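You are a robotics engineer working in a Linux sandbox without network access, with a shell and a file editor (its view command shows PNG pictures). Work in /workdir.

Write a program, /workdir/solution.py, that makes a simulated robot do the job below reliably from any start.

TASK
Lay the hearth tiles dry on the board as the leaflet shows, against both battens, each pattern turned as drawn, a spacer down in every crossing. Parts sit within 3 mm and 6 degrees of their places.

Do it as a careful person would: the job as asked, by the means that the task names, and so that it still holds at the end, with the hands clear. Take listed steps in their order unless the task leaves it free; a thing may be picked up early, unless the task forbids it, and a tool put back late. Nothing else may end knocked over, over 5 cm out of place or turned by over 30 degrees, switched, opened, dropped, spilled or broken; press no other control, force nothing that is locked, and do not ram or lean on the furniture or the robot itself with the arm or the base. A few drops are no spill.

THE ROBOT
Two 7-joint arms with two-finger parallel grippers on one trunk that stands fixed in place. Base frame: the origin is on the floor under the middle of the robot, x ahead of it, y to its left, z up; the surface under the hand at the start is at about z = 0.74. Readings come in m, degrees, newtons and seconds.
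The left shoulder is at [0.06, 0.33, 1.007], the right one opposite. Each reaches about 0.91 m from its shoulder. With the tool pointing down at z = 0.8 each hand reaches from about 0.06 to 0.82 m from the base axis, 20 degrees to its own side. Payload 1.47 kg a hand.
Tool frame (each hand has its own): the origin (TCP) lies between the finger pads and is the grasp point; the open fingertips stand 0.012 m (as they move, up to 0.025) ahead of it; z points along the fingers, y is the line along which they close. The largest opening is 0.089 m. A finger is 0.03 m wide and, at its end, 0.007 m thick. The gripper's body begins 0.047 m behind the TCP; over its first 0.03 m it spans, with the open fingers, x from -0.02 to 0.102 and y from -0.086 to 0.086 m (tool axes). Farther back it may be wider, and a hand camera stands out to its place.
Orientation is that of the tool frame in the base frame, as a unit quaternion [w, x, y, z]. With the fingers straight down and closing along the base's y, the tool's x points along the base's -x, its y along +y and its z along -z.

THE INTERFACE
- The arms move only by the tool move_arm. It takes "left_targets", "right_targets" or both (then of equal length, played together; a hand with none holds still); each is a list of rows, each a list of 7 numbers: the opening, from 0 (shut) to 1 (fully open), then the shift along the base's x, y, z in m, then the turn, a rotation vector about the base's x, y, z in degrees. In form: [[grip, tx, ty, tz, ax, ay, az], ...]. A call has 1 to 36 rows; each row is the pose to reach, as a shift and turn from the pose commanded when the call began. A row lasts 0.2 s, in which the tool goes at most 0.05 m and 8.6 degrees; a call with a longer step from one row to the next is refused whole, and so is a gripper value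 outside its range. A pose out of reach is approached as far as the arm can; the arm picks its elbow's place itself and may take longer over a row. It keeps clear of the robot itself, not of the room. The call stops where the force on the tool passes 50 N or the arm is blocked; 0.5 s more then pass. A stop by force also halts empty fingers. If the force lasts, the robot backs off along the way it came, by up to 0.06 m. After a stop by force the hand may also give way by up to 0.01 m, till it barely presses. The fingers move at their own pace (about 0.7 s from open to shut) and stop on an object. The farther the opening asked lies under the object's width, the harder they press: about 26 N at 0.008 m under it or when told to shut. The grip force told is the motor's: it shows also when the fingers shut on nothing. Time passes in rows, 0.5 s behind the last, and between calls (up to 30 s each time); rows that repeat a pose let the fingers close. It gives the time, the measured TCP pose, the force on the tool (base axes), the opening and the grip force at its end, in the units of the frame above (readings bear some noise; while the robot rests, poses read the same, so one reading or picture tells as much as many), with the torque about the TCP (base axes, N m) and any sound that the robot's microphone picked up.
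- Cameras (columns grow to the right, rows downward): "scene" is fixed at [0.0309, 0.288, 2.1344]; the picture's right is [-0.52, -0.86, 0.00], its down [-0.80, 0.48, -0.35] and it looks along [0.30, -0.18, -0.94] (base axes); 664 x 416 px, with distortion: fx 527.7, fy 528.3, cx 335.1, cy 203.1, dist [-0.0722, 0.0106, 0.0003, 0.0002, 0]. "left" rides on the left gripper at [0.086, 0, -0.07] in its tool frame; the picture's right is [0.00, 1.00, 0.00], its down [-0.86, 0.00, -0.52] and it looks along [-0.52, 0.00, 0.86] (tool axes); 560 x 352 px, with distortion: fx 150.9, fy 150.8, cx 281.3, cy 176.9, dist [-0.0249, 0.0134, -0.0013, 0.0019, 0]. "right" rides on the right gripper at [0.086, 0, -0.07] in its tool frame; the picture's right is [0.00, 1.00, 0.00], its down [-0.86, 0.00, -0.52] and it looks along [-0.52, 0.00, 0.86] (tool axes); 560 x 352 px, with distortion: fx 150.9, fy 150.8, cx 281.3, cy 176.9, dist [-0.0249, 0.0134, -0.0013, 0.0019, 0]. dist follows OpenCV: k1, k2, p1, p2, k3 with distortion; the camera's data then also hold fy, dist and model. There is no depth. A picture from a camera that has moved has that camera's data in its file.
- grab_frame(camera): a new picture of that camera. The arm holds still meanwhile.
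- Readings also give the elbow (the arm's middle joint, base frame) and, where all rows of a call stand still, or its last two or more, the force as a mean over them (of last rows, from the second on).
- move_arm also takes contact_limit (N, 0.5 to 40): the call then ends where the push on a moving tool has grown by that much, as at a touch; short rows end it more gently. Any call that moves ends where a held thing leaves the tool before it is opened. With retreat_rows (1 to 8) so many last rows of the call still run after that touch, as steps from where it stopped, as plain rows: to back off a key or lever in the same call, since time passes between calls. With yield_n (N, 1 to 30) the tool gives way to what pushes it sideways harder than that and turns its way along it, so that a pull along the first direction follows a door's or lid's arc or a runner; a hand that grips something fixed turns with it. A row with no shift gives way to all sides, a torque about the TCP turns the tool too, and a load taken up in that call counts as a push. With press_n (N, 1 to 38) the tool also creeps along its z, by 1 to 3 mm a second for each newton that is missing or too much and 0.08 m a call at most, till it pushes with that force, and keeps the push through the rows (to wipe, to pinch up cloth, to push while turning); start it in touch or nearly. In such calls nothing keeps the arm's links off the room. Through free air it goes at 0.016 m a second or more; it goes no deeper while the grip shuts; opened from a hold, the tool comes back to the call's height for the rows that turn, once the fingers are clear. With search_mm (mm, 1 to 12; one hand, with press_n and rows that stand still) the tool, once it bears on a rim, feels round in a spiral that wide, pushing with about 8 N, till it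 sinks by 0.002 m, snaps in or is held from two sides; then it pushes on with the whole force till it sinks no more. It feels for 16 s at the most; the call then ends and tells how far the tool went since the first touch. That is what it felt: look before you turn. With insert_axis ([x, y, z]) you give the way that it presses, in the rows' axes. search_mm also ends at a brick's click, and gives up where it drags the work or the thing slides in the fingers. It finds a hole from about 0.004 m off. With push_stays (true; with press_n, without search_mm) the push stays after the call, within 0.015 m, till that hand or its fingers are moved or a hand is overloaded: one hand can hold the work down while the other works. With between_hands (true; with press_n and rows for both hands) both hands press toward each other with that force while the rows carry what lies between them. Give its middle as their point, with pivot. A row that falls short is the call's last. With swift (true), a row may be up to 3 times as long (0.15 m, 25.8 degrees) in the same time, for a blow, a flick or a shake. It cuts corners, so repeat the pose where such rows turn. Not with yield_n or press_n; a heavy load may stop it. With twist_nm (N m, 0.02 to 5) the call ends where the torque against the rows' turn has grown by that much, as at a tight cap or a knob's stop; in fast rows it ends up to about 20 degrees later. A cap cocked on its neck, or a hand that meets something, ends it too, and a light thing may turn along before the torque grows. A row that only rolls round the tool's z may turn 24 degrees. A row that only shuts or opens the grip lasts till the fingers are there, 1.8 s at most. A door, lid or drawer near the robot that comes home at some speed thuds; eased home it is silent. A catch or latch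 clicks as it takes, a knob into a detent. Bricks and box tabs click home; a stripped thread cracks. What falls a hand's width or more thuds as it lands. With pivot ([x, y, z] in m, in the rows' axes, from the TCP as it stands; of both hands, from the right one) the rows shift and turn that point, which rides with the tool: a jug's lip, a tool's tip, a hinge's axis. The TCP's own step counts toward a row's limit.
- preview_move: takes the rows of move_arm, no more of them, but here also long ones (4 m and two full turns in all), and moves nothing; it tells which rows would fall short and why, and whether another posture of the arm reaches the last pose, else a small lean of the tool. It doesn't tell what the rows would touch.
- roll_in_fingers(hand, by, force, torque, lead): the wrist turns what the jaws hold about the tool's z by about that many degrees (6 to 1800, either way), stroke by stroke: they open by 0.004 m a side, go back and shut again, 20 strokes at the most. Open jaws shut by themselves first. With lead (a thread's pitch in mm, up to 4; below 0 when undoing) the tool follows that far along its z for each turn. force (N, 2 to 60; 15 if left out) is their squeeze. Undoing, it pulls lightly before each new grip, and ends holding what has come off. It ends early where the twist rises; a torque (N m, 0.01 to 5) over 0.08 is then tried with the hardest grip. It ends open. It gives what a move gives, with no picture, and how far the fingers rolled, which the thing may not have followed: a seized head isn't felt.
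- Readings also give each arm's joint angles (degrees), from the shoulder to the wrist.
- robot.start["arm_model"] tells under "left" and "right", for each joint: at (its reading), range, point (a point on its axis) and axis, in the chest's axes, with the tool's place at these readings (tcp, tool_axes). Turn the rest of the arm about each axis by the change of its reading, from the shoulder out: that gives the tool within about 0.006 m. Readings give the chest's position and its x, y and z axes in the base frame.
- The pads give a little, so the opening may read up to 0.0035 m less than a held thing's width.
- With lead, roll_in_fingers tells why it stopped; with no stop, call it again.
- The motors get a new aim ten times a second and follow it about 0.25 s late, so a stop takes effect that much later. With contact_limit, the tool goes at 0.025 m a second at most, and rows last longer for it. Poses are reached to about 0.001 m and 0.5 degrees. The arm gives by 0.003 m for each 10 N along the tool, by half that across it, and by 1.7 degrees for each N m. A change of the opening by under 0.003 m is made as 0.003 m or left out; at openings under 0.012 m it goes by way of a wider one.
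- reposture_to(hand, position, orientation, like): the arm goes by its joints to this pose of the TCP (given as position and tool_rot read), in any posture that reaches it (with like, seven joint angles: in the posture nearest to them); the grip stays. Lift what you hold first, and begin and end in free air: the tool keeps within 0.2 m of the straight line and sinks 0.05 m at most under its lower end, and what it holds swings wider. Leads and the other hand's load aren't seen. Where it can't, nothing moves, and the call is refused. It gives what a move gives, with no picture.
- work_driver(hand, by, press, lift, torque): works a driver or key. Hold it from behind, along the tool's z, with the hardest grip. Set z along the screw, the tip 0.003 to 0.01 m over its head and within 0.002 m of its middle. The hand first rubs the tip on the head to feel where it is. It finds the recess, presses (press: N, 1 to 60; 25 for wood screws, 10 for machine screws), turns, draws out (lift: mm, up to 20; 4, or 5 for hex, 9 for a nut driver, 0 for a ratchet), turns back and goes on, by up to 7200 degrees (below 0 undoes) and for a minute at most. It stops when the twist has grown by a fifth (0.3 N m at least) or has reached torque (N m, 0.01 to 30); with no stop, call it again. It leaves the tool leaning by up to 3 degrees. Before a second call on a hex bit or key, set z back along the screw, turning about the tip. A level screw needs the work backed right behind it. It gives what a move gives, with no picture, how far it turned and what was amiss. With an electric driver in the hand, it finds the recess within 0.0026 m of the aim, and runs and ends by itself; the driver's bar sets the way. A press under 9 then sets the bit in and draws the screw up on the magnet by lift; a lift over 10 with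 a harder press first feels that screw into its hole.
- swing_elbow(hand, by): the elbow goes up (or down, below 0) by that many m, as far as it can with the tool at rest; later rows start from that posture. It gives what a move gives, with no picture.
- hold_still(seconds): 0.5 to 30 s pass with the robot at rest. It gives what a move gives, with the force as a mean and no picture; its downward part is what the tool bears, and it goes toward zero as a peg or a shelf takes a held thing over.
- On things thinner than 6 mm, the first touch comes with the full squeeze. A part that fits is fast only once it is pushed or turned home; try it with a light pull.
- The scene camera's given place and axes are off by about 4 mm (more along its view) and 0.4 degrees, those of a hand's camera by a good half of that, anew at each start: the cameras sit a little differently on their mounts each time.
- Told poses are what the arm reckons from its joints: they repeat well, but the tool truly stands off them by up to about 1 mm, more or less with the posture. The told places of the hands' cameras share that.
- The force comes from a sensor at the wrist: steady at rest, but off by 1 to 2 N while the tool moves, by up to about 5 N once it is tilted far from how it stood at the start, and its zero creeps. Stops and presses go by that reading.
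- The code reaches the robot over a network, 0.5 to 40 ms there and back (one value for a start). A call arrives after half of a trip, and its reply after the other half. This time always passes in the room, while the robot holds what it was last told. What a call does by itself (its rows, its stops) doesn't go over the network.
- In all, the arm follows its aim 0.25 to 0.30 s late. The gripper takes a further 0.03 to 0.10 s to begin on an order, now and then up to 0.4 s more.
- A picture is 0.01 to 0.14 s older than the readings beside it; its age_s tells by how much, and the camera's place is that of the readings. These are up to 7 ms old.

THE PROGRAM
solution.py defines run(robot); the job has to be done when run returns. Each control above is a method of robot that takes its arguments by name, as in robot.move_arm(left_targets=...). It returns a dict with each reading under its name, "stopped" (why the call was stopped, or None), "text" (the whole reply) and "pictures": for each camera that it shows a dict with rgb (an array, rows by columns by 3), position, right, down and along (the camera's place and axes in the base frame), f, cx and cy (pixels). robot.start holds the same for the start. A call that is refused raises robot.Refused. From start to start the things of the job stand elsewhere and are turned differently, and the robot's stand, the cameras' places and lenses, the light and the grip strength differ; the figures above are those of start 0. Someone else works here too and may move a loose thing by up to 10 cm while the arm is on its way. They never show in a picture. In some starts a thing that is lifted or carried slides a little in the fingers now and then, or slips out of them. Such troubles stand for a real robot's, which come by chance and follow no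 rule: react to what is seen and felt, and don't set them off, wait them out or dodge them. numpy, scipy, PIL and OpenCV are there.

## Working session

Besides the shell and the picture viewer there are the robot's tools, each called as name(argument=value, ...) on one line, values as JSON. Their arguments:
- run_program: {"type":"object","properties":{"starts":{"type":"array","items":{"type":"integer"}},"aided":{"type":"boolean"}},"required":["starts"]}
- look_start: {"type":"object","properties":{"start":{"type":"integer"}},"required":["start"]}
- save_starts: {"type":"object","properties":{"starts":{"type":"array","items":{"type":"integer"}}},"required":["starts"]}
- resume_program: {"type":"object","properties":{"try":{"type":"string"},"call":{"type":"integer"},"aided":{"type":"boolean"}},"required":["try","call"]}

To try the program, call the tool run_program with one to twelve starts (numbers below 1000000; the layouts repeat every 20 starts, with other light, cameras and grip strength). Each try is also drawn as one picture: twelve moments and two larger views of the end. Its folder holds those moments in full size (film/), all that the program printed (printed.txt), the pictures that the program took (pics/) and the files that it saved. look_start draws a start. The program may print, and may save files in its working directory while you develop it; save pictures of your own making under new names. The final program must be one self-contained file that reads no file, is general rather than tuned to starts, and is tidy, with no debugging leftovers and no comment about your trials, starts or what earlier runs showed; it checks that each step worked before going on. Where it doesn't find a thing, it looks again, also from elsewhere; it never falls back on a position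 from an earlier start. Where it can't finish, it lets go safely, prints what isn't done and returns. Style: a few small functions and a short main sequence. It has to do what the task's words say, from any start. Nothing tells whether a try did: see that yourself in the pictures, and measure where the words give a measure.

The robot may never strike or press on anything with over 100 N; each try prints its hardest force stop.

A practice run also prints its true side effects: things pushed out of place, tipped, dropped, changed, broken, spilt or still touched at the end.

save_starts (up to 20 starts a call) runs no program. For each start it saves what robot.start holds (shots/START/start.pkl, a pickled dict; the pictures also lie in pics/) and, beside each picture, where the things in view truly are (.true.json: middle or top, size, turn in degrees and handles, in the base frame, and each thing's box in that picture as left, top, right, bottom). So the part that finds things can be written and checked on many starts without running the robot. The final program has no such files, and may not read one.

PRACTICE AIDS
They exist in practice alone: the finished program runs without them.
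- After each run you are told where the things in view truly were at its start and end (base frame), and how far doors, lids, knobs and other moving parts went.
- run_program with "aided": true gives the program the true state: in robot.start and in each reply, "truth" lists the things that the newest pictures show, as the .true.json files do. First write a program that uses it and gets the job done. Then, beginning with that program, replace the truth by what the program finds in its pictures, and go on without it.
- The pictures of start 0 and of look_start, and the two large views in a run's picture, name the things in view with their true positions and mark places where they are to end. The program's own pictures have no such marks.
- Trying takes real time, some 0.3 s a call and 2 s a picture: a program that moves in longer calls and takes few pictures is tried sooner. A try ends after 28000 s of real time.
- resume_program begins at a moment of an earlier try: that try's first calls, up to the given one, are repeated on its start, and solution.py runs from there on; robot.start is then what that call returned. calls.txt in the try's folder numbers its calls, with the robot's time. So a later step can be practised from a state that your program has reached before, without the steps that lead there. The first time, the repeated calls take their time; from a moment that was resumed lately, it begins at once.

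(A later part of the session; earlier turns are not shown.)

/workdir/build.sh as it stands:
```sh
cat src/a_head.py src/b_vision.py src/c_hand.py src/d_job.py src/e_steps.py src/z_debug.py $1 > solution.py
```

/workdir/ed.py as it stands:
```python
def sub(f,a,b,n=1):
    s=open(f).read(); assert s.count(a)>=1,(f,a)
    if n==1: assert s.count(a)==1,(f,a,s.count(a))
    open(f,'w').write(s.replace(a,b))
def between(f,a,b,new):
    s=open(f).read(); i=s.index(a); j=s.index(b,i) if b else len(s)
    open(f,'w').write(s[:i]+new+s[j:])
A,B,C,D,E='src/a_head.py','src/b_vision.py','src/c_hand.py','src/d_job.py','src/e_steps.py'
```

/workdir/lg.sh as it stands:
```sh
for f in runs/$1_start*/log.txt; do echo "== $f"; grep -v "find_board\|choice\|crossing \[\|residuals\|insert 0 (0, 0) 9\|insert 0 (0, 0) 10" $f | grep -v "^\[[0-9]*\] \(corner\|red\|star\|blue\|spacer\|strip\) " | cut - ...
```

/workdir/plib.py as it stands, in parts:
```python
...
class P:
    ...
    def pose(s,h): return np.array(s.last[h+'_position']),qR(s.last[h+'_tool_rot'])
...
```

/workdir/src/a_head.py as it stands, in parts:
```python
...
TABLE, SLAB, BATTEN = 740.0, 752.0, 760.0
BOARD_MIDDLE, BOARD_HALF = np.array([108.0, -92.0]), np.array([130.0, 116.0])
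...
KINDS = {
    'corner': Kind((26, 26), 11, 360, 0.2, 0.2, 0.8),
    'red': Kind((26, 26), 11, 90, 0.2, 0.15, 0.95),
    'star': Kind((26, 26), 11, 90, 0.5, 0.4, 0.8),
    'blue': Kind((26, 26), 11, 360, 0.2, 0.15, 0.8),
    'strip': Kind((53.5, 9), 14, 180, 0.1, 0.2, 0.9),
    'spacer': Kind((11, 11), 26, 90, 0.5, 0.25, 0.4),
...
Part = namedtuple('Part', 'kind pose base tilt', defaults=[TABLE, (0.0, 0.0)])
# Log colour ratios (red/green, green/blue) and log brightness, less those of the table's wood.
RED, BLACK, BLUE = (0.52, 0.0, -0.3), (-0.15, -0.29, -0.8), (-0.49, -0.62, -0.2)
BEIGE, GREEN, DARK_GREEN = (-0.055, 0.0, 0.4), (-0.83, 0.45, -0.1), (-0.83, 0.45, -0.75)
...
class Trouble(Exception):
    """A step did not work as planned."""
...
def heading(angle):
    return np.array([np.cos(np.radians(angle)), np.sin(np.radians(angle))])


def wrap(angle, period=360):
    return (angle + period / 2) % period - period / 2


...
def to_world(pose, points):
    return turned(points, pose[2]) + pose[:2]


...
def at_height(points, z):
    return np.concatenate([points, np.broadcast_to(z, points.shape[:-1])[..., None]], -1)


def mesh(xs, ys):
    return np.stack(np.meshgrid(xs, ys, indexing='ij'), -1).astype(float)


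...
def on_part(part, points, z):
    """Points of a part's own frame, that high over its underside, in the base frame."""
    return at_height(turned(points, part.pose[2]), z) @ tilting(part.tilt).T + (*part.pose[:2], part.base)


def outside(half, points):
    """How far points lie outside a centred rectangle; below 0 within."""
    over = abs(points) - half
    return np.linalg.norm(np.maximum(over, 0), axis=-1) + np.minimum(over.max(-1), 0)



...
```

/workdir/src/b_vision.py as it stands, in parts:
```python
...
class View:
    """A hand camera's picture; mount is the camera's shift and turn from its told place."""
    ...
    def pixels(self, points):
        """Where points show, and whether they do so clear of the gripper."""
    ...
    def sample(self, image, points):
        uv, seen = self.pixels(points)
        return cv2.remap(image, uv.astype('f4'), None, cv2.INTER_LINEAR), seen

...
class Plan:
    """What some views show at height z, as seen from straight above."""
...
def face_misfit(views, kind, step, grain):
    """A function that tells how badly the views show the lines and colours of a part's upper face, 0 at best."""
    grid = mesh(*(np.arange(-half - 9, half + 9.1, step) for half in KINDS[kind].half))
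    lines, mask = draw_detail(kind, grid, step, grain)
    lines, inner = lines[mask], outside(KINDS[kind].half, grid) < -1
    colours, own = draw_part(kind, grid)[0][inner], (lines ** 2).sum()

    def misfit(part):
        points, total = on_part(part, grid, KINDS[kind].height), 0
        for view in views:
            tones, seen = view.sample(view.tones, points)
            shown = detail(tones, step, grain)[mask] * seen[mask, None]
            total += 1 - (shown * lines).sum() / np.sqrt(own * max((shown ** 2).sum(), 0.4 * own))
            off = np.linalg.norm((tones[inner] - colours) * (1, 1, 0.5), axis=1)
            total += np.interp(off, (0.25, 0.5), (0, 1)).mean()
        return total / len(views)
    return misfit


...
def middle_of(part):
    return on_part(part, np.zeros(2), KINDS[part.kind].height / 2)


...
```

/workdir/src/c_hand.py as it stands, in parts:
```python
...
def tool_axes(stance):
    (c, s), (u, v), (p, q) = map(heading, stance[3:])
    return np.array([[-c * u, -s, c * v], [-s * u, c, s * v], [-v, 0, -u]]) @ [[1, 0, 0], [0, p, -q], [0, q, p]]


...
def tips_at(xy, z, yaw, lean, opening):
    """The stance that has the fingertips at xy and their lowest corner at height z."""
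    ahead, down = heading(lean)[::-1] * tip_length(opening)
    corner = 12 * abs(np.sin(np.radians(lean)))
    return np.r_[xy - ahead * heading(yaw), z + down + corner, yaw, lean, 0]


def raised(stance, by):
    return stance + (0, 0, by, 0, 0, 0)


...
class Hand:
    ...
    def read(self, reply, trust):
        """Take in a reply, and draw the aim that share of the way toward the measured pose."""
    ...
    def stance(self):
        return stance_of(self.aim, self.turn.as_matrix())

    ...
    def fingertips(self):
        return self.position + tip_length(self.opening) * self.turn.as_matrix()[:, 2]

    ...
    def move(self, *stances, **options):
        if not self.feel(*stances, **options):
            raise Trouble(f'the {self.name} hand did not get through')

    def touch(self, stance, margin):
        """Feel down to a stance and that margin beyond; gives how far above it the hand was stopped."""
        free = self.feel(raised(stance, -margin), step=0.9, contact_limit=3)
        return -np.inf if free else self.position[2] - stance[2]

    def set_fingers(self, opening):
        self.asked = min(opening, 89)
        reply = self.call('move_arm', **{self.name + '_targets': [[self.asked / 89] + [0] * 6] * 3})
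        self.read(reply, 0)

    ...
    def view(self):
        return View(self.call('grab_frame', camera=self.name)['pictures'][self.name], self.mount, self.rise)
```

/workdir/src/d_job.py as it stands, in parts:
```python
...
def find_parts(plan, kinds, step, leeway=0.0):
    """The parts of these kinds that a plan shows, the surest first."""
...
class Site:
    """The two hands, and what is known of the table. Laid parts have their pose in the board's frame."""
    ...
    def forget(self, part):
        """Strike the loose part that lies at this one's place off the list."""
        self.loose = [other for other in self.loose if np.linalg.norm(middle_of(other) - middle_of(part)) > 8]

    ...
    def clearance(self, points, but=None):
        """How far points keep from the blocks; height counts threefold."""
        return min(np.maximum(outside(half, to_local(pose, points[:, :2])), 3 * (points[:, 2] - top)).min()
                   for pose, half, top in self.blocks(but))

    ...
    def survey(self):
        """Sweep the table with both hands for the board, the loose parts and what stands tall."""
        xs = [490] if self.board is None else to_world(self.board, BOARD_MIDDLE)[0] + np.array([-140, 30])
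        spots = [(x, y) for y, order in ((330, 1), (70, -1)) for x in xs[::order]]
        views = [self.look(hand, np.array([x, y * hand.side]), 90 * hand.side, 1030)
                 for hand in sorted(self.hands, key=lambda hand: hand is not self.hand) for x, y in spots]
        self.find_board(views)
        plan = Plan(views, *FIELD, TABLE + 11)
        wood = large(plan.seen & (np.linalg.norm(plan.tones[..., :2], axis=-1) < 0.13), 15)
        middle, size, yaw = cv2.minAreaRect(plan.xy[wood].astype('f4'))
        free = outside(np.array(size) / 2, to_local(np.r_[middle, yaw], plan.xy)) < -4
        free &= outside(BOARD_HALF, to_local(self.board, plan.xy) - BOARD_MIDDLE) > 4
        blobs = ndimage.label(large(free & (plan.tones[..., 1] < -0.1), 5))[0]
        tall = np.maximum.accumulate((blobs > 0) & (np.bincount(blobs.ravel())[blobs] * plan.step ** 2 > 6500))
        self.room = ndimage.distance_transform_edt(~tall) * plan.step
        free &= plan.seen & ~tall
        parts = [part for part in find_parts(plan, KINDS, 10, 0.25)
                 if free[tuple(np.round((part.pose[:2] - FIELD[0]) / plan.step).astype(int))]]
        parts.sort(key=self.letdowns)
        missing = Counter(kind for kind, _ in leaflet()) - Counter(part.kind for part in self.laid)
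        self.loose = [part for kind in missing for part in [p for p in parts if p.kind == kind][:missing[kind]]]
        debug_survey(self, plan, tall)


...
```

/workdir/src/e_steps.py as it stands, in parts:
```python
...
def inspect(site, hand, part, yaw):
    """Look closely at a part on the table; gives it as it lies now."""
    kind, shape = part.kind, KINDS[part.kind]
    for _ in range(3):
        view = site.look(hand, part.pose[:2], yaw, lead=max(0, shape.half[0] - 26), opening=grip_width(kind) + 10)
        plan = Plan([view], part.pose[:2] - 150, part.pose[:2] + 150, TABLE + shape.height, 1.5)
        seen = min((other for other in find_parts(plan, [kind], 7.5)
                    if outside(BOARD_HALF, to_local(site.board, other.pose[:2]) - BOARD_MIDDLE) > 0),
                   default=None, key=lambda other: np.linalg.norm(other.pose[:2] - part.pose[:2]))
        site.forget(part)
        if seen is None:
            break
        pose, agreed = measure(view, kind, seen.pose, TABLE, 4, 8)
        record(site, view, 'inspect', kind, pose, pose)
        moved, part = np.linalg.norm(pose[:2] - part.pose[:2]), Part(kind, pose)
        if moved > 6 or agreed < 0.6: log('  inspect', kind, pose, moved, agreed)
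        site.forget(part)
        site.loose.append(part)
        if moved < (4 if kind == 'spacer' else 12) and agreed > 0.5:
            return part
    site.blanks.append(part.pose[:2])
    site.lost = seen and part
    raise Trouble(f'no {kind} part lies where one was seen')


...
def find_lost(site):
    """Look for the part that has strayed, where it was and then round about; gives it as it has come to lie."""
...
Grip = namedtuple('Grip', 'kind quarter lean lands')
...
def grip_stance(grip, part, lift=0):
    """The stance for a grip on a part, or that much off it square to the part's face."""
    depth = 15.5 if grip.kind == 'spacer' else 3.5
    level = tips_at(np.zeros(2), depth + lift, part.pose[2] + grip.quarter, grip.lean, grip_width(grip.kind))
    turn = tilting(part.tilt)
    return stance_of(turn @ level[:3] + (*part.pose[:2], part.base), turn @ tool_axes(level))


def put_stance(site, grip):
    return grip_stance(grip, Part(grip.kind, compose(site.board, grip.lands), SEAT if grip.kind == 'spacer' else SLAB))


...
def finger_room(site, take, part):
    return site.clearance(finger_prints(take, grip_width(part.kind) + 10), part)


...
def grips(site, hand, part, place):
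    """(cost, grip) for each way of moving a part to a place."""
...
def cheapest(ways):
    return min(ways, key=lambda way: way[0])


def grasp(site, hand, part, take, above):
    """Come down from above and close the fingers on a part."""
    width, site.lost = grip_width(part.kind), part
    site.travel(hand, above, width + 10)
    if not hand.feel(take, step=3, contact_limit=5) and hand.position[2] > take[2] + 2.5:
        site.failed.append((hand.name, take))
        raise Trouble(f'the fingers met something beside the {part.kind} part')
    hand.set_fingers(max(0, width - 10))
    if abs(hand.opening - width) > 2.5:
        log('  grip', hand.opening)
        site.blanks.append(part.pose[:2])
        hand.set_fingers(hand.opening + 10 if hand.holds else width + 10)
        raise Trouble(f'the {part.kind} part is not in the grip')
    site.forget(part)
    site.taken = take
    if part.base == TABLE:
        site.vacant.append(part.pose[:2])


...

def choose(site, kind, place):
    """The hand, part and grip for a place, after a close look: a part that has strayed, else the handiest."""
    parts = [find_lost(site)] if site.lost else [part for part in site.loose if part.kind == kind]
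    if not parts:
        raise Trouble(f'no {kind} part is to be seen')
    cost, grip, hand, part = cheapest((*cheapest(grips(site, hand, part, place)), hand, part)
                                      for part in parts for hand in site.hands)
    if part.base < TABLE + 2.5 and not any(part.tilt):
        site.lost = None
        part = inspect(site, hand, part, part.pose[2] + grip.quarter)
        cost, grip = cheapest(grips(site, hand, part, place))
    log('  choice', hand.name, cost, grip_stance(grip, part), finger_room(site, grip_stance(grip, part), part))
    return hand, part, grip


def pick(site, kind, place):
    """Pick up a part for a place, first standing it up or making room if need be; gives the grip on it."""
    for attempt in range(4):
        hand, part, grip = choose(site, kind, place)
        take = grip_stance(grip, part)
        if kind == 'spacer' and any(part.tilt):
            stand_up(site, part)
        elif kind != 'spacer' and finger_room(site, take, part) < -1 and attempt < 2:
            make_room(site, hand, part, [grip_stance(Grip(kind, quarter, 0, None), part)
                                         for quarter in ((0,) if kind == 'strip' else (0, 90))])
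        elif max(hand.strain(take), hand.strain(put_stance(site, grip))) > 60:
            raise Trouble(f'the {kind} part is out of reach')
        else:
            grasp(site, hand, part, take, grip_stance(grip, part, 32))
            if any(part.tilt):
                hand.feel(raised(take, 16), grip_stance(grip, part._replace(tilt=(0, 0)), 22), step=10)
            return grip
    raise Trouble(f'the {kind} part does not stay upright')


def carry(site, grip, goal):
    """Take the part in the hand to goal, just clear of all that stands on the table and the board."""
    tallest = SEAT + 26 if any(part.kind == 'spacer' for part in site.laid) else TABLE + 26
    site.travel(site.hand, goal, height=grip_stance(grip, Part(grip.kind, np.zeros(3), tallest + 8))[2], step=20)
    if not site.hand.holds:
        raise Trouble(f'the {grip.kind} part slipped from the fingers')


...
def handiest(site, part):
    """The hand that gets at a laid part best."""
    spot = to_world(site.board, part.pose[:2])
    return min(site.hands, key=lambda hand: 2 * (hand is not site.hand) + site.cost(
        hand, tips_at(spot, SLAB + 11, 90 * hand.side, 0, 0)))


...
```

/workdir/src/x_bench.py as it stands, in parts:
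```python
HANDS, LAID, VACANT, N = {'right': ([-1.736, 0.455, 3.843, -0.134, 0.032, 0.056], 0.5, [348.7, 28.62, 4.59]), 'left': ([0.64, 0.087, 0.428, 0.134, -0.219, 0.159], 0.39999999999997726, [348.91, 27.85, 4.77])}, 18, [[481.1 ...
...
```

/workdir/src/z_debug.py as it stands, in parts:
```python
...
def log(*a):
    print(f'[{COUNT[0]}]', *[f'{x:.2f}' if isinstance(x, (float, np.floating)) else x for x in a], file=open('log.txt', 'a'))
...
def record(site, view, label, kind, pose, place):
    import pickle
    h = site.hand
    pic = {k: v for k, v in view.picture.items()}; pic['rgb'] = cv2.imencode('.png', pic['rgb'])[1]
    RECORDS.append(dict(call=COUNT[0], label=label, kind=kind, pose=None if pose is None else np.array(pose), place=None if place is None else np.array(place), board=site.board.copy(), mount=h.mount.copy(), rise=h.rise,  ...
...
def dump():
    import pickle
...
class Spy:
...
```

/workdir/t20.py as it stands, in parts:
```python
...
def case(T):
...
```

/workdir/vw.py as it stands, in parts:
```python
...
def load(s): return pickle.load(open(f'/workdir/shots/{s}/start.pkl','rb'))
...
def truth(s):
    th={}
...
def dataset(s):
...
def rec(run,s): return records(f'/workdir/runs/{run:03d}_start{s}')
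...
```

View /workdir/view/x.png

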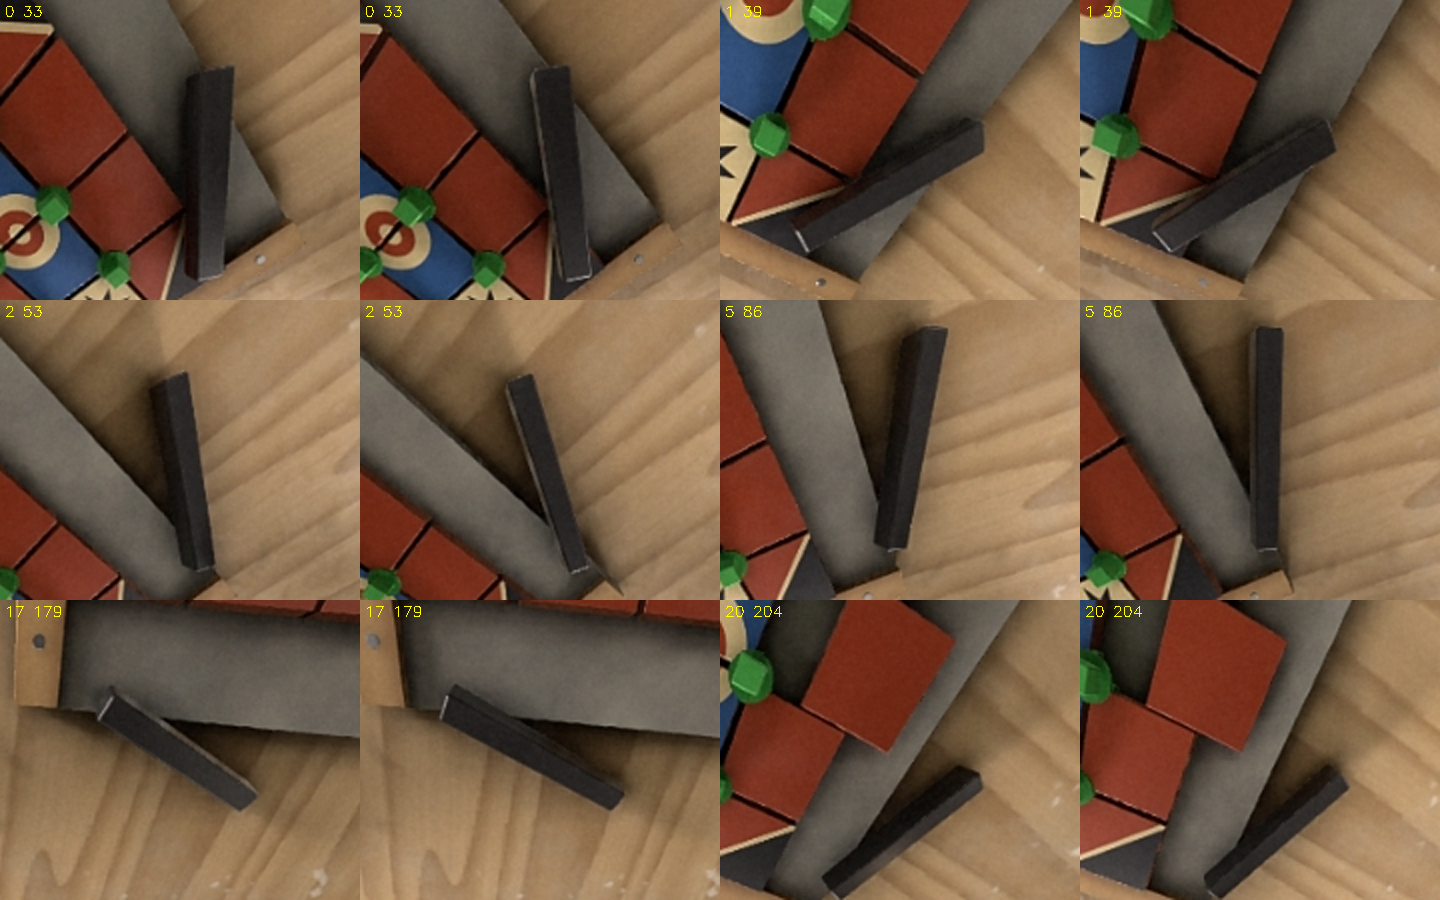

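```bash
cd /workdir && cat > t22.py <<'E'
import vw, numpy as np, cv2, solution as S, sys, pickle, t20
out=[]
for run,s,ks in ((29,10,(0,1,2,3,5,8,14,17,20,21,22,23,24,25,26,33,34,37)),(27,10,(0,1,2,8,22,26,30))):
    R=[r for r in vw.rec(run,s) if r['label']=='stray']
    for k in ks:
        views,lies=t20.case(R[3*k:3*k+3]); seen=[]
        for m,p in lies:
            if any(np.linalg.norm(S.middle_of(p)-S.middle_of(q))<12 for q in seen): continue
            seen.append(p)
            if len(seen)>2: break
            g=S.mesh(np.arange(-50,51,2.),np.arange(-5,5.1,2))
            T=np.array([v.sample(v.tones,S.on_part(p,g,14))[0] for v in views]); V=np.mean([v.pixels(S.on_part(p,g,14))[1] for v in views])
            print(run,k,round(float(m),2),S.middle_of(p).round().astype(int),round(p.pose[2])%180,round(float(np.hypot(*p.tilt))),'med',np.median(T,(0,1,2)),'sd',T.reshape(3,-1,3).std(1).mean(0),round(V,2))
E
python t22.py
```

```text
29 0 0.91 [ 419 -153  759] 169 0 med [-0.14 -0.23 -1.07] sd [0.04 0.06 0.31] 1.0
29 0 0.92 [ 497 -132  759] 4 0 med [-0.13 -0.18 -0.65] sd [0.06 0.03 0.32] 1.0
29 1 0.66 [ 424 -143  766] 150 13 med [-0.14 -0.27 -1.07] sd [0.02 0.02 0.12] 1.0
29 1 0.89 [ 493 -132  759] 4 0 med [-0.13 -0.18 -0.63] sd [0.04 0.03 0.33] 0.83
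29 2 0.86 [ 438 -192  754] 158 12 med [-0.13 -0.26 -1.03] sd [0.03 0.04 0.12] 1.0
29 2 0.98 [ 461 -136  759] 5 0 med [-0.12 -0.18 -0.63] sd [0.1  0.06 0.22] 1.0
29 3 0.76 [ 438 -192  754] 159 14 med [-0.13 -0.26 -1.1 ] sd [0.03 0.04 0.1 ] 1.0
29 3 0.83 [ 420 -186  756] 157 15 med [-0.13 -0.26 -1.09] sd [0.03 0.06 0.16] 1.0
29 5 0.77 [ 437 -193  754] 159 13 med [-0.13 -0.26 -1.1 ] sd [0.02 0.03 0.09] 1.0
29 5 0.84 [ 420 -187  755] 158 15 med [-0.13 -0.26 -1.09] sd [0.03 0.06 0.15] 1.0
29 8 0.68 [ 438 -190  754] 160 14 med [-0.13 -0.26 -1.03] sd [0.03 0.04 0.11] 1.0
29 8 0.78 [ 421 -185  756] 159 16 med [-0.13 -0.26 -1.02] sd [0.03 0.06 0.14] 1.0
29 14 0.88 [ 418 -185  756] 160 17 med [-0.12 -0.23 -0.94] sd [0.04 0.07 0.2 ] 0.78
29 14 0.92 [ 438 -192  754] 160 14 med [-0.11 -0.23 -0.98] sd [0.05 0.09 0.18] 0.57
29 17 0.71 [ 439 -187  755] 160 15 med [-0.13 -0.25 -1.  ] sd [0.03 0.04 0.14] 1.0
29 17 0.8 [ 476 -133  759] 5 0 med [-0.12 -0.18 -0.51] sd [0.02 0.01 0.23] 1.0
29 20 0.64 [ 437 -189  755] 161 15 med [-0.12 -0.24 -0.99] sd [0.02 0.03 0.17] 1.0
29 20 0.9 [ 399 -127  770] 138 0 med [-0.14 -0.21 -0.66] sd [0.07 0.09 0.28] 1.0
29 21 0.89 [ 565 -101  770] 50 0 med [-0.11 -0.16 -1.14] sd [0.11 0.12 0.32] 1.0
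29 21 0.91 [ 549 -119  770] 48 14 med [-0.11 -0.17 -1.11] sd [0.17 0.11 0.33] 1.0
29 22 0.79 [565 -97 770] 50 0 med [-0.11 -0.18 -1.08] sd [0.09 0.12 0.3 ] 1.0
29 22 0.83 [585 -53 759] 96 0 med [-0.12 -0.15 -0.57] sd [0.04 0.04 0.12] 1.0
29 23 0.83 [582 -37 759] 96 0 med [-0.1  -0.14 -0.66] sd [0.03 0.04 0.09] 0.93
29 23 0.94 [ 553 -110  770] 50 0 med [-0.11 -0.17 -0.95] sd [0.13 0.1  0.33] 1.0
29 24 0.77 [579 -12 759] 95 0 med [-0.11 -0.15 -0.62] sd [0.03 0.04 0.17] 1.0
29 24 0.83 [581 -29 759] 95 0 med [-0.11 -0.15 -0.6 ] sd [0.02 0.03 0.11] 1.0
29 25 0.77 [581 -11 759] 93 0 med [-0.12 -0.16 -0.57] sd [0.04 0.03 0.15] 1.0
29 25 0.8 [584 -49 759] 96 0 med [-0.12 -0.16 -0.56] sd [0.03 0.03 0.11] 0.98
29 26 0.94 [564 -90 770] 49 0 med [-0.11 -0.2  -1.07] sd [0.09 0.13 0.37] 0.78
29 26 1.14 [563   8 770] 140 0 med [-0.1  -0.15 -0.82] sd [0.09 0.16 0.38] 0.93
29 33 0.27 [ 415 -225  747] 167 0 med [-0.14 -0.28 -0.89] sd [0.01 0.02 0.08] 1.0
29 34 0.57 [ 421 -289  747] 53 0 med [-0.14 -0.28 -0.84] sd [0.02 0.02 0.08] 1.0
29 37 0.52 [ 394 -217  747] 169 0 med [-0.14 -0.28 -0.98] sd [0.02 0.02 0.06] 1.0
27 0 0.75 [ 419 -156  759] 8 0 med [-0.14 -0.27 -1.18] sd [0.02 0.03 0.13] 1.0
27 0 0.85 [ 436 -155  759] 10 0 med [-0.14 -0.25 -1.17] sd [0.02 0.04 0.27] 1.0
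27 1 0.81 [ 418 -153  759] 8 0 med [-0.14 -0.27 -1.19] sd [0.03 0.04 0.13] 0.8
27 1 1.02 [ 403 -137  768] 140 14 med [-0.14 -0.25 -1.19] sd [0.06 0.09 0.26] 1.0
27 2 1.1 [ 401 -138  768] 141 14 med [-0.14 -0.25 -1.12] sd [0.07 0.11 0.35] 0.61
27 2 1.11 [ 371 -146  766] 94 14 med [-0.12 -0.23 -1.15] sd [0.08 0.14 0.5 ] 1.0
27 8 1.01 [ 394 -129  770] 138 0 med [-0.14 -0.26 -1.14] sd [0.09 0.11 0.27] 0.93
27 8 1.12 [ 372 -142  768] 96 14 med [-0.12 -0.24 -1.16] sd [0.08 0.13 0.43] 1.0
27 22 0.67 [ 417 -163  759] 15 0 med [-0.15 -0.26 -0.96] sd [0.01 0.02 0.1 ] 1.0
27 22 0.94 [ 410 -137  768] 154 15 med [-0.15 -0.24 -0.77] sd [0.02 0.04 0.24] 1.0
27 26 1.02 [ 380 -149  766] 97 14 med [-0.13 -0.19 -0.93] sd [0.08 0.09 0.37] 1.0
27 26 1.03 [ 444 -137  759] 6 0 med [-0.13 -0.19 -0.59] sd [0.08 0.05 0.21] 1.0
27 30 0.6 [ 426 -206  747] 4 0 med [-0.14 -0.28 -0.93] sd [0.01 0.02 0.08] 1.0
```

```bash
cd /workdir && cat > t23.py <<'E'
import vw, numpy as np, cv2, solution as S, glob
for s in (0,1,2,3,4,5,6,7,8,9,10,16,17,19):
    P,T=vw.dataset(s); out=[]
    B=[t for t in T if 'board' in t['name']][0]; mid=np.array(B['centre'][:2])*1000
    slab=[];st=[]
    for p in P:
        if p['cam']=='scene': continue
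        v=S.View(p,np.zeros(6))
        if v.eye[2]>1060 or v.axes[2,2]>-.7: continue
        if p['label']=='survey' or len(st)<2:
            plan=S.Plan([v],v.eye[:2]-200,v.eye[:2]+200,754)
            for q in S.find_parts(plan,['strip'],10,0.0):
                t,seen=v.sample(v.tones,S.at_height(S.to_world(q.pose,S.mesh(np.arange(-45,46,2.),np.arange(-3,3.1,2))),754.))
                if seen.all(): st.append(np.r_[np.median(t,(0,1)),t.std((0,1))])
        t,seen=v.sample(v.tones,S.at_height(mid+S.mesh(np.arange(-50,50,2.),np.arange(-50,50,2.)),752.))
        if seen.all(): slab.append(np.median(t,(0,1)))
    if st: print(s,len(st),np.median(st,0),np.ptp(st,axis=0)[:3],'slab',np.median(slab,0))
E
python t23.py
```

```text
(no output)
```

```bash
cd /workdir && sed -i 's/S.find_parts(plan,\[.strip.\],10,0.0)/S.find_parts(plan,["strip"],10,0.1)/; s/if v.eye\[2\]>1060 or v.axes\[2,2\]>-.7: continue/if v.axes[2,2]>-.7: continue/; s/    if st: print/    print(s,len(P),end=" ")\n    if st: print/' t23.py && python t23.py
```

```text
0 0 1 0 2 0 3 0 4 0 5 0 6 0 7 0 8 0 9 0 10 0 16 0 17 0 19 0 
```

```bash
cd /workdir && ls runs/008_start1 runs/008_start1/pics runs/027_start8/pics | head -30; du -sh runs shots; cat > t23.py <<'E'
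import vw, numpy as np, cv2, solution as S, glob
for d in sorted(glob.glob('shots/*'),key=lambda d:int(d.split('/')[1]))[:24]:
    s=int(d.split('/')[1]); st=vw.load(s); T=vw.truth(s)
    B=[t for t in T if 'board' in t['name']][0]; mid=np.array(B['centre'][:2])*1000
    for c in ('left','right'):
        v=S.View(st['pictures'][c],np.zeros(6)); o=[]
        plan=S.Plan([v],(200,-500),(800,500),754)
        for q in S.find_parts(plan,['strip'],10,0.1):
            t,seen=v.sample(v.tones,S.at_height(S.to_world(q.pose,S.mesh(np.arange(-45,46,2.),np.arange(-2,2.1,2))),754.))
            if seen.all() and t.std((0,1))[2]<.15: o.append(np.median(t,(0,1)))
        t,seen=v.sample(v.tones,S.at_height(mid+S.mesh(np.arange(-50,50,2.),np.arange(-50,50,2.)),752.))
        if o: print(s,c[0],np.median(o,0),'slab',np.median(t[seen],0) if seen.sum()>200 else '')
E
python t23.py
```

```text
runs/008_start1:
calls.txt
film.png
log.json
printed.txt
solution.py

runs/027_start8/pics:
000_left.json
000_left.png
000_right.json
000_right.png
000_scene.json
000_scene.png
005_right.json
005_right.png
007_right.json
007_right.png
011_left.json
011_left.png
013_left.json
013_left.png
016_left.json
016_left.png
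018_left.json
018_left.png
023_left.json
023_left.png
026_left.json
026_left.png
816M	runs
58M	shots
0 l [-0.15 -0.22  0.23] slab [-0.15 -0.21  0.18]
0 r [-0.14 -0.21  0.18] slab [-0.14 -0.21  0.19]
1 l [-0.15 -0.22  0.21] slab [-0.15 -0.21  0.19]
1 r [-0.14 -0.21  0.16] slab [-0.14 -0.21  0.14]
2 l [-0.14 -0.22  0.25] slab [-0.15 -0.21  0.17]
2 r [-0.14 -0.21  0.16] slab [-0.15 -0.21  0.13]
3 l [-0.15 -0.22  0.17] slab [-0.15 -0.21  0.13]
3 r [-0.14 -0.22  0.12] slab [-0.15 -0.21  0.1 ]
4 l [-0.14 -0.22  0.3 ] slab [-0.15 -0.2   0.07]
4 r [-0.15 -0.22  0.13] slab [-0.15 -0.21  0.07]
5 l [-0.15 -0.22  0.13] slab [-0.15 -0.21  0.07]
5 r [-0.14 -0.21  0.03] slab [-0.15 -0.21  0.04]
6 l [-0.15 -0.22  0.23] slab [-0.14 -0.21  0.15]
6 r [-0.14 -0.22  0.17] slab [-0.14 -0.22  0.18]
7 l [-0.15 -0.21  0.07] slab [-0.14 -0.2  -0.01]
7 r [-0.15 -0.21  0.1 ] slab [-0.15 -0.2  -0.  ]
8 l [-0.15 -0.23  0.28] slab [-0.15 -0.21  0.14]
8 r [-0.14 -0.23  0.19] slab [-0.15 -0.22  0.13]
9 l [-0.15 -0.22  0.55] slab [-0.15 -0.21  0.23]
9 r [-0.15 -0.22  0.39] slab [-0.15 -0.21  0.21]
10 l [-0.14 -0.21  0.08] slab [-0.15 -0.21  0.01]
10 r [-0.14 -0.21  0.08] slab [-0.15 -0.21  0.07]
11 l [-0.15 -0.22  0.16] slab [-0.15 -0.22  0.19]
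11 r [-0.14 -0.22  0.17] slab [-0.15 -0.22  0.19]
12 l [-0.15 -0.21  0.08] slab [-0.15 -0.21  0.06]
12 r [-0.14 -0.21  0.07] slab [-0.15 -0.21  0.04]
13 l [-0.15 -0.23  0.67] slab [-0.15 -0.22  0.29]
13 r [-0.15 -0.23  0.55] slab [-0.15 -0.22  0.37]
14 l [-0.15 -0.22  0.5 ] slab [-0.15 -0.21  0.07]
14 r [-0.14 -0.22  0.56] slab [-0.15 -0.21  0.11]
15 l [-0.14 -0.22  0.17] slab [-0.15 -0.21  0.13]
15 r [-0.14 -0.22  0.27] slab [-0.15 -0.22  0.13]
16 l [-0.14 -0.22  0.31] slab [-0.14 -0.21  0.18]
16 r [-0.14 -0.22  0.3 ] slab [-0.15 -0.22  0.16]
17 l [-0.14 -0.22  0.28] slab [-0.14 -0.21  0.1 ]
17 r [-0.14 -0.22  0.22] slab [-0.14 -0.21  0.14]
18 l [-0.15 -0.23  0.26] slab [-0.15 -0.22  0.24]
18 r [-0.15 -0.21  0.17] slab [-0.15 -0.21  0.19]
19 l [-0.15 -0.22  0.38] slab [-0.15 -0.21  0.23]
19 r [-0.14 -0.22  0.31] slab [-0.15 -0.21  0.24]ls: cannot access 'runs/008_start1/pics': No such file or directory
```

```bash
cd /workdir && python - <<'X'
from ed import *
sub(A,"(-0.15, -0.29, -0.8)","(-0.14, -0.28, -0.85)")
sub(A,"0.1, 0.2, 0.9),","0.1, 0.2, 1.05),")
sub(B,"outside(KINDS[kind].half, grid) < -1\n","outside(KINDS[kind].half, grid) < -2.5\n")
sub(B,"""(lines ** 2).sum()

    def misfit""","""(lines ** 2).sum()
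    keenness = (4, 4, 0.7) if kind == 'strip' else (1, 1, 0.5)  # only its tint tells a strip from a shadow

    def misfit""")
sub(B,"np.linalg.norm((tones[inner] - colours) * (1, 1, 0.5), axis=1)","np.linalg.norm((cv2.blur(tones, (3, 3))[inner] - colours) * keenness, axis=1)")
sub(E,"""    if abs(hand.opening - width) > 2.5:
""","""    if abs(hand.opening - width) > 2.5 and not rolled(hand, part.kind):
""")
sub(E,"    if part.base == TABLE:\n","    if part.base < TABLE + 1:\n")
sub(E,"def grasp(site",'''def rolled(hand, kind):
    """Whether the hand holds a strip that lay on its side."""
    return kind == 'strip' and abs(hand.opening - KINDS[kind].height) < 1.5


def grasp(site''')
between(E,"def choose","def pick",'''def roll_back(site, grip):
    """Set a strip that lay on its side on a free spot of the table, and tip it over with one finger."""
    def put_cost(put):
        room = site.clearance(at_height(to_world(put[[0, 1, 3]], around), TABLE + 4))
        return site.cost(hand, put) + max(0, 10 - room) + np.linalg.norm(put[:2] - site.taken[:2]) / 100

    hand, around = site.hand, mesh(range(-60, 61, 10), range(-50, 51, 10)).reshape(-1, 2)
    # It has rolled away from the board, so its face is on that side.
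    back = np.sign(tool_axes(site.taken)[:2, 1] @ (to_world(site.board, BOARD_MIDDLE) - site.taken[:2]))
    put = min((tips_at(spot, TABLE + 3.5, yaw, grip.lean, 14) for spot in site.vacant for yaw in range(0, 360, 20)), key=put_cost)
    carry(site, grip, raised(put, 20))
    height = hand.touch(put, 6)
    log('  ROLL', put, put_cost(put), height)
    hand.set_fingers(50)
    spot, way = hand.fingertips()[:2], back * heading(put[3] + 90)
    site.taken, site.lost = None, Part('strip', np.r_[spot + 16 * way, 0])
    hand.move(*(tips_at(spot + ahead * way, TABLE + up, put[3], grip.lean, 50)
                for ahead, up in ((18, 11), (22, 15.5), (27, 18), (34, 19))), step=2)


def choose(site, kind, place):
    """The hand, part and grip for a place, after a close look: a part that has strayed, else the handiest."""
    parts = [find_lost(site)] if site.lost else [part for part in site.loose if part.kind == kind]
    if not parts:
        raise Trouble(f'no {kind} part is to be seen')
    cost, grip, hand, part = cheapest((*cheapest(grips(site, hand, part, place)), hand, part)
                                      for part in parts for hand in site.hands)
    if not site.lost:
        part = inspect(site, hand, part, part.pose[2] + grip.quarter)
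        cost, grip = cheapest(grips(site, hand, part, place))
    log('  choice', hand.name, cost, grip_stance(grip, part), finger_room(site, grip_stance(grip, part), part))
    return hand, part, grip


''')
sub(E,"""            return grip
    raise Trouble(f'the {kind} part does not stay upright')""","""            if not rolled(hand, kind):
                return grip
            roll_back(site, grip)
    raise Trouble(f'the {kind} part does not stay upright')""")
sub(E,"first standing it up or making room if need be","first setting it upright or making room if need be")
X
sh build.sh; sed -i 's/^    R=\[r for r in vw.rec/    R=[r for r in vw.rec/; s/,.med.,np.median.*$/,end=" | ")/' t22.py; sed -i 's/^        views,lies=t20.case/        print(); views,lies=t20.case/' t22.py; python t22.py
```

```text
29 0 0.83 [ 424 -144  766] 149 13 | 29 0 1.13 [ 419 -153  759] 168 0 | 
29 1 0.7 [ 424 -143  766] 150 14 | 
29 2 0.99 [ 438 -192  754] 158 13 | 29 2 1.2 [ 450 -200  747] 160 0 | 
29 3 0.89 [ 438 -192  754] 159 14 | 29 3 1.04 [ 420 -186  756] 157 15 | 
29 5 0.9 [ 437 -193  754] 159 13 | 29 5 1.04 [ 420 -187  755] 158 15 | 
29 8 0.8 [ 438 -191  754] 160 14 | 29 8 0.93 [ 422 -185  756] 159 16 | 
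29 14 1.12 [ 438 -192  754] 160 14 | 29 14 1.12 [ 418 -185  756] 160 16 | 
29 17 0.86 [ 438 -188  755] 161 15 | 
29 20 0.81 [ 437 -188  755] 161 15 | 29 20 1.3 [ 457 -197  747] 163 0 | 
29 21 1.12 [ 442 -196  747] 167 0 | 29 21 1.26 [ 470 -197  752] 164 34 | 
29 22 1.29 [565 -97 770] 49 0 | 29 22 1.3 [ 545 -118  770] 48 14 | 
29 23 1.53 [ 560 -102  770] 49 0 | 29 23 1.57 [580 -76 767] 48 25 | 
29 24 1.51 [ 556 -103  770] 49 0 | 29 24 1.51 [531  33 770] 140 0 | 
29 25 1.47 [563   8 770] 140 0 | 29 25 1.48 [545  24 770] 140 0 | 
29 26 1.36 [543  25 770] 140 0 | 29 26 1.38 [554  16 770] 140 0 | 
29 33 0.29 [ 415 -225  747] 167 0 | 
29 34 0.61 [ 421 -289  747] 54 0 | 
29 37 0.55 [ 394 -217  747] 169 0 | 
27 0 0.87 [ 419 -151  759] 2 0 | 
27 1 1.05 [ 408 -152  763] 3 4 | 27 1 1.25 [ 410 -134  769] 153 15 | 
27 2 1.36 [ 401 -138  768] 143 14 | 27 2 1.37 [ 370 -132  770] 94 14 | 
27 8 1.07 [ 405 -154  763] 4 5 | 27 8 1.25 [ 400 -132  770] 144 15 | 
27 22 0.69 [ 417 -163  759] 16 0 | 27 22 1.07 [ 416 -136  768] 163 18 | 
27 26 1.01 [ 427 -188  752] 7 34 | 
27 30 0.66 [ 426 -206  747] 4 0 | 
```

```bash
cd /workdir && python mkbench.py 27 10 575 7 "COUNT_PARTS=2; HARD=0.9"; sh build.sh src/x_bench.py; python -c "import solution"
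```

```text
(no output)
```

resume_program(try="027_start10", call=575)

```text
start 10: the program ran to its end; ended at 2777 s after 697 calls; force stops 0; side effects: hearth liner1 on the floor; picture: runs/030_start10/film.png
truly, at the start (base frame, m): tile layout board middle [0.463, -0.055, 0.75], turned 5.0 degrees; black and red corner tile middle [0.46, 0.215, 0.745], turned -88.0 degrees; plain red tile middle [0.314, 0.175, 0.745], turned -13.0 degrees; plain red tile middle [0.276, -0.293, 0.745], turned -122.0 degrees; black and red corner tile middle [0.373, -0.257, 0.745], turned 20.0 degrees; beige star tile middle [0.623, -0.33, 0.745], turned 81.0 degrees; blue half rosette tile middle [0.585, 0.157, 0.745], turned -97.0 degrees; blue half rosette tile middle [0.478, -0.228, 0.745], turned 0.0 degrees; beige star tile middle [0.356, 0.266, 0.745], turned -88.0 degrees; black and red corner tile middle [0.48, 0.131, 0.745], turned -15.0 degrees; plain red tile middle [0.607, 0.265, 0.745], turned 108.0 degrees; plain red tile middle [0.455, -0.374, 0.745], turned 3.0 degrees; black and red corner tile middle [0.577, -0.233, 0.745], turned -2.0 degrees; green tile spacer middle [0.396, 0.167, 0.753], turned 173.0 degrees; green tile spacer middle [0.269, 0.056, 0.753], turned -179.0 degrees; green tile spacer middle [0.277, 0.007, 0.753], turned 94.0 degrees
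truly, at the end (base frame, m): tile layout board middle [0.463, -0.055, 0.75], turned 5.0 degrees; black and red corner tile middle [0.542, 0.017, 0.758], turned -85.0 degrees; plain red tile middle [0.432, 0.008, 0.758], turned 5.0 degrees; plain red tile middle [0.496, -0.097, 0.758], turned -85.0 degrees; beige star tile middle [0.381, -0.051, 0.758], turned 94.0 degrees; blue half rosette tile middle [0.491, -0.042, 0.758], turned -175.0 degrees; blue half rosette tile middle [0.436, -0.046, 0.758], turned 4.0 degrees; beige star tile middle [0.547, -0.037, 0.758], turned -85.0 degrees; black and red corner tile middle [0.376, 0.004, 0.758], turned 5.0 degrees; plain red tile middle [0.487, 0.013, 0.758], turned 95.0 degrees; plain red tile middle [0.44, -0.103, 0.758], turned 5.0 degrees; black and red corner tile middle [0.551, -0.093, 0.758], turned -176.0 degrees; green tile spacer middle [0.462, -0.017, 0.768], turned -175.0 degrees; green tile spacer middle [0.521, -0.067, 0.768], turned -175.0 degrees; green tile spacer middle [0.407, -0.021, 0.768], turned 94.0 degrees; green tile spacer middle [0.517, -0.012, 0.768], turned -85.0 degrees
Stopped, as no strip part lies where one was seen. Not done: strip, strip, the last check.
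```

```bash
cd /workdir && sh lg.sh 030 130 | tail -n +3 | grep -v "TROUBLE dropped" | head -90
```

```text
[27]   DROPPED at [  84.68 -151.86]
[33]   lies [(1.0, [444.0, -113.0, 770.0], 27, 0)] []
[40]   DROPPED at [  62.14 -160.42]
[46]   lies [(0.8, [422.0, -152.0, 759.0], 0, 0)] []
[52]   lies [(0.83, [422.0, -153.0, 759.0], 1, 0)] []
[59]   DROPPED at [  55.04 -244.73]
[65]   lies [(0.74, [424.0, -211.0, 747.0], 158, 0)] []
[72]   DROPPED at [  74.78 -198.11]
[78]   lies [(0.64, [439.0, -160.0, 759.0], 167, 0)] []
[85]   DROPPED at [  32.38 -293.99]
[91]   lies [(0.67, [397.0, -256.0, 747.0], 175, 0)] []
[98]   DROPPED at [  26.7  -357.88]
[104]   lies [(0.91, [403.0, -322.0, 747.0], 150, 0)] []
[111]   DROPPED at [   5.53 -360.22]
[117]   lies [(0.82, [383.0, -329.0, 747.0], 44, 0)] []
[124]   ROLL [ 382.54 -328.85  768.89   40.      0.      0.  ] 0.00 -0.19
[133]   lies [(0.75, [387.0, -332.0, 747.0], 38, 0)] []
[140]   ROLL [ 386.66 -332.24  768.89   40.      0.      0.  ] 0.00 0.11
[149]   lies [(0.75, [391.0, -335.0, 747.0], 39, 0)] []
[156]   ROLL [ 390.58 -335.07  768.89   40.      0.      0.  ] 0.00 0.21
[165]   lies [(0.76, [394.0, -337.0, 747.0], 38, 0)] []
[172]   ROLL [ 394.36 -337.13  768.89   40.      0.      0.  ] 0.00 -0.09
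[174] TROUBLE the strip part does not stay upright
[181]   lies [(0.76, [400.0, -341.0, 747.0], 39, 0)] []
[188]   ROLL [ 399.59 -340.87  768.89   40.      0.      0.  ] 0.00 -0.09
[197]   lies [(0.77, [403.0, -344.0, 747.0], 38, 0)] []
[204]   ROLL [ 403.22 -343.56  768.89   40.      0.      0.  ] 0.00 -0.89
[213]   lies [(0.72, [408.0, -346.0, 747.0], 39, 0)] []
[220]   ROLL [ 407.82 -346.34  768.89   40.      0.      0.  ] 0.00 -0.79
[229]   lies [(0.77, [412.0, -348.0, 747.0], 39, 0)] []
[236]   ROLL [ 411.52 -348.31  768.89   40.      0.      0.  ] 0.00 -0.59
[238] TROUBLE the strip part does not stay upright
[245]   lies [(0.74, [417.0, -351.0, 747.0], 39, 0)] []
[252]   ROLL [ 417.34 -351.45  768.89   40.      0.      0.  ] 0.00 0.11
[261]   lies [(0.76, [422.0, -355.0, 747.0], 38, 0)] []
[268]   ROLL [ 422.06 -354.64  768.89   40.      0.      0.  ] 0.00 0.11
[277]   lies [(0.74, [427.0, -358.0, 747.0], 39, 0)] []
[284]   ROLL [ 426.6  -358.46  768.89   40.      0.      0.  ] 0.00 -0.29
[293]   lies [(0.75, [430.0, -361.0, 747.0], 39, 0)] []
[300]   ROLL [ 430.31 -360.86  768.89   40.      0.      0.  ] 0.00 -0.69
[302] TROUBLE the strip part does not stay upright
[309]   lies [(0.75, [434.0, -364.0, 747.0], 38, 0)] []
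[316]   ROLL [ 434.46 -364.49  768.89   40.      0.      0.  ] 0.00 0.11
[325]   lies [(0.78, [438.0, -367.0, 747.0], 39, 0)] []
[332]   ROLL [ 438.01 -366.86  768.89   40.      0.      0.  ] 0.00 -0.69
[341]   lies [(0.76, [443.0, -370.0, 747.0], 38, 0)] []
[348]   ROLL [ 442.85 -369.8   768.89   40.      0.      0.  ] 0.00 -0.29
[357]   lies [(0.76, [447.0, -373.0, 747.0], 39, 0)] []
[364]   ROLL [ 446.82 -372.69  768.89   40.      0.      0.  ] 0.00 -0.19
[366] TROUBLE the strip part does not stay upright
[373]   lies [(0.76, [451.0, -375.0, 747.0], 39, 0)] []
[380]   ROLL [ 451.38 -374.82  768.89   40.      0.      0.  ] 0.00 -0.49
[389]   lies [(0.79, [455.0, -378.0, 747.0], 39, 0)] []
[396]   ROLL [ 454.88 -377.86  768.89   40.      0.      0.  ] 0.00 0.11
[405]   lies [(0.76, [459.0, -381.0, 747.0], 39, 0)] []
[412]   ROLL [ 458.81 -380.75  768.89   40.      0.      0.  ] 0.00 0.01
[421]   lies [(0.79, [463.0, -383.0, 747.0], 39, 0)] []
[428]   ROLL [ 462.94 -382.72  768.89   40.      0.      0.  ] 0.00 0.11
[430] TROUBLE the strip part does not stay upright
[437]   lies [(0.77, [468.0, -386.0, 747.0], 38, 0)] []
[444]   ROLL [ 467.78 -386.39  768.89   40.      0.      0.  ] 0.00 -0.29
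[453]   lies [(0.77, [470.0, -390.0, 747.0], 39, 0)] []
[460]   ROLL [ 470.48 -389.5   768.89   40.      0.      0.  ] 0.00 -0.29
[469]   lies [(0.75, [475.0, -392.0, 747.0], 38, 0)] []
[476]   ROLL [ 474.99 -392.12  768.89   40.      0.      0.  ] 0.00 0.31
[485]   lies [(0.72, [479.0, -395.0, 747.0], 38, 0)] []
[492]   ROLL [ 478.92 -395.04  768.89   40.      0.      0.  ] 0.00 0.01
[494] TROUBLE the strip part does not stay upright
[501]   lies [(0.73, [484.0, -399.0, 747.0], 38, 0)] []
[508]   ROLL [ 483.71 -398.87  768.89   40.      0.      0.  ] 0.00 0.21
[517]   lies [(0.71, [488.0, -401.0, 747.0], 38, 0)] []
[524]   ROLL [ 487.78 -401.44  768.89   40.      0.      0.  ] 0.00 -0.09
[533]   lies [(0.71, [491.0, -404.0, 747.0], 38, 0)] []
[540]   ROLL [ 491.27 -404.29  768.89   40.      0.      0.  ] 0.00 -0.19
[549]   lies [(0.71, [495.0, -406.0, 747.0], 38, 0)] []
[556]   ROLL [ 494.61 -405.67  768.89   40.      0.      0.  ] 0.00 -0.39
[558] TROUBLE the strip part does not stay upright
[565]   lies [(0.66, [497.0, -409.0, 747.0], 38, 0)] []
[572]   ROLL [ 497.4  -408.64  768.89   20.      0.      0.  ] 0.00 0.01
[581]   lies [(0.69, [499.0, -412.0, 747.0], 19, 0)] []
[588]   ROLL [ 499.37 -411.74  768.89   20.      0.      0.  ] 0.00 -0.59
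[597]   lies [(0.68, [502.0, -417.0, 747.0], 17, 0)] []
[604]   ROLL [ 502.28 -416.82  768.89   20.      0.      0.  ] 0.00 -0.49
[606] SOUND ['heard: thud']
[613]   lies [(1.81, [563.0, -500.0, 747.0], 90, 0)] []
[619]   lies [(1.81, [435.0, -433.0, 747.0], 179, 0)] []
[625]   lies [(1.86, [618.0, -440.0, 747.0], 3, 0)] []
[631]   lies [(1.84, [513.0, -405.0, 747.0], 177, 0)] []
[637]   lies [(1.77, [503.0, -358.0, 747.0], 85, 0)] []
[643]   lies [(1.83, [406.0, -410.0, 747.0], 179, 0)] []
```

```bash
cd /workdir && python - <<'X'
from ed import *
sub(E,"""    site.forget(part)
    site.taken = take
    if part.base < TABLE + 1:
        site.vacant.append(part.pose[:2])
""","""    site.forget(part)
    site.taken = take
""")
sub(D,"""        self.loose = [part for kind in missing""","""        self.loose = [part for kind in missing""")
X
sed -n '122,127p' runs/030_start10/calls.txt; grep -n "vacant" src/*.py | grep -v "x_bench\|z_debug" | cut -c1-170
python mkbench.py 27 10 575 0; cat >> src/x_bench.py <<'E'
def run(robot):
    site = Site(Spy(robot))
    for h in site.hands:
        m, z, b = HANDS[h.name]; h.mount, h.rise, h.board, h.evidence = np.array(m), z, np.array(b), np.eye(3); h.read(h.robot.start, 1); h.asked = h.opening
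    hand = site.hand = site.hands[0]; hand.asked = 8
    V = [('level 14', [(18, 14), (22, 14), (26, 14), (30, 14), (35, 14)], 2), ('arc low', [(18, 8), (22, 12), (26, 14), (30, 15), (35, 15)], 2),
         ('flick', [(0, 14), (45, 14)], 48)]
    for name, way, step in V:
        spot = hand.fingertips()[:2]; yaw = hand.stance[3]
        hand.set_fingers(50)
        for ahead, up in way:
            hand.move(tips_at(spot - ahead * heading(yaw + 90), TABLE + up, yaw, 0, 50), step=step)
            record(site, hand.view(), 'tip', name, spot, None)
        site.lost = Part('strip', np.r_[spot, 0]); part = find_lost(site)
        grip = min((Grip('strip', q, 0, None) for q in (0, 180)), key=lambda g: abs(wrap(grip_stance(g, part)[3] - yaw)))
        grasp(site, hand, part, grip_stance(grip, part), grip_stance(grip, part, 32))
        print(name, hand.opening, part.pose[:2] - spot)
        if hand.opening > 16: break
    dump()
E
sh build.sh src/x_bench.py
```

```text
122 202.4 s move_arm
123 203.7 s move_arm
124 207.1 s move_arm
125 207.1 s grab_frame
126 208.3 s move_arm
127 211.8 s move_arm
src/d_job.py:41:        self.loose, self.laid, self.vacant, self.failed, self.blanks = [], [], [], [], []
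src/e_steps.py:206:               for spot in site.vacant for yaw in range(0, 360, 20)), key=put_cost)
src/e_steps.py:225:    put = min((tips_at(spot, TABLE + 3.5, yaw, grip.lean, 14) for spot in site.vacant for yaw in range(0, 360, 20)), key=put_cost)
```

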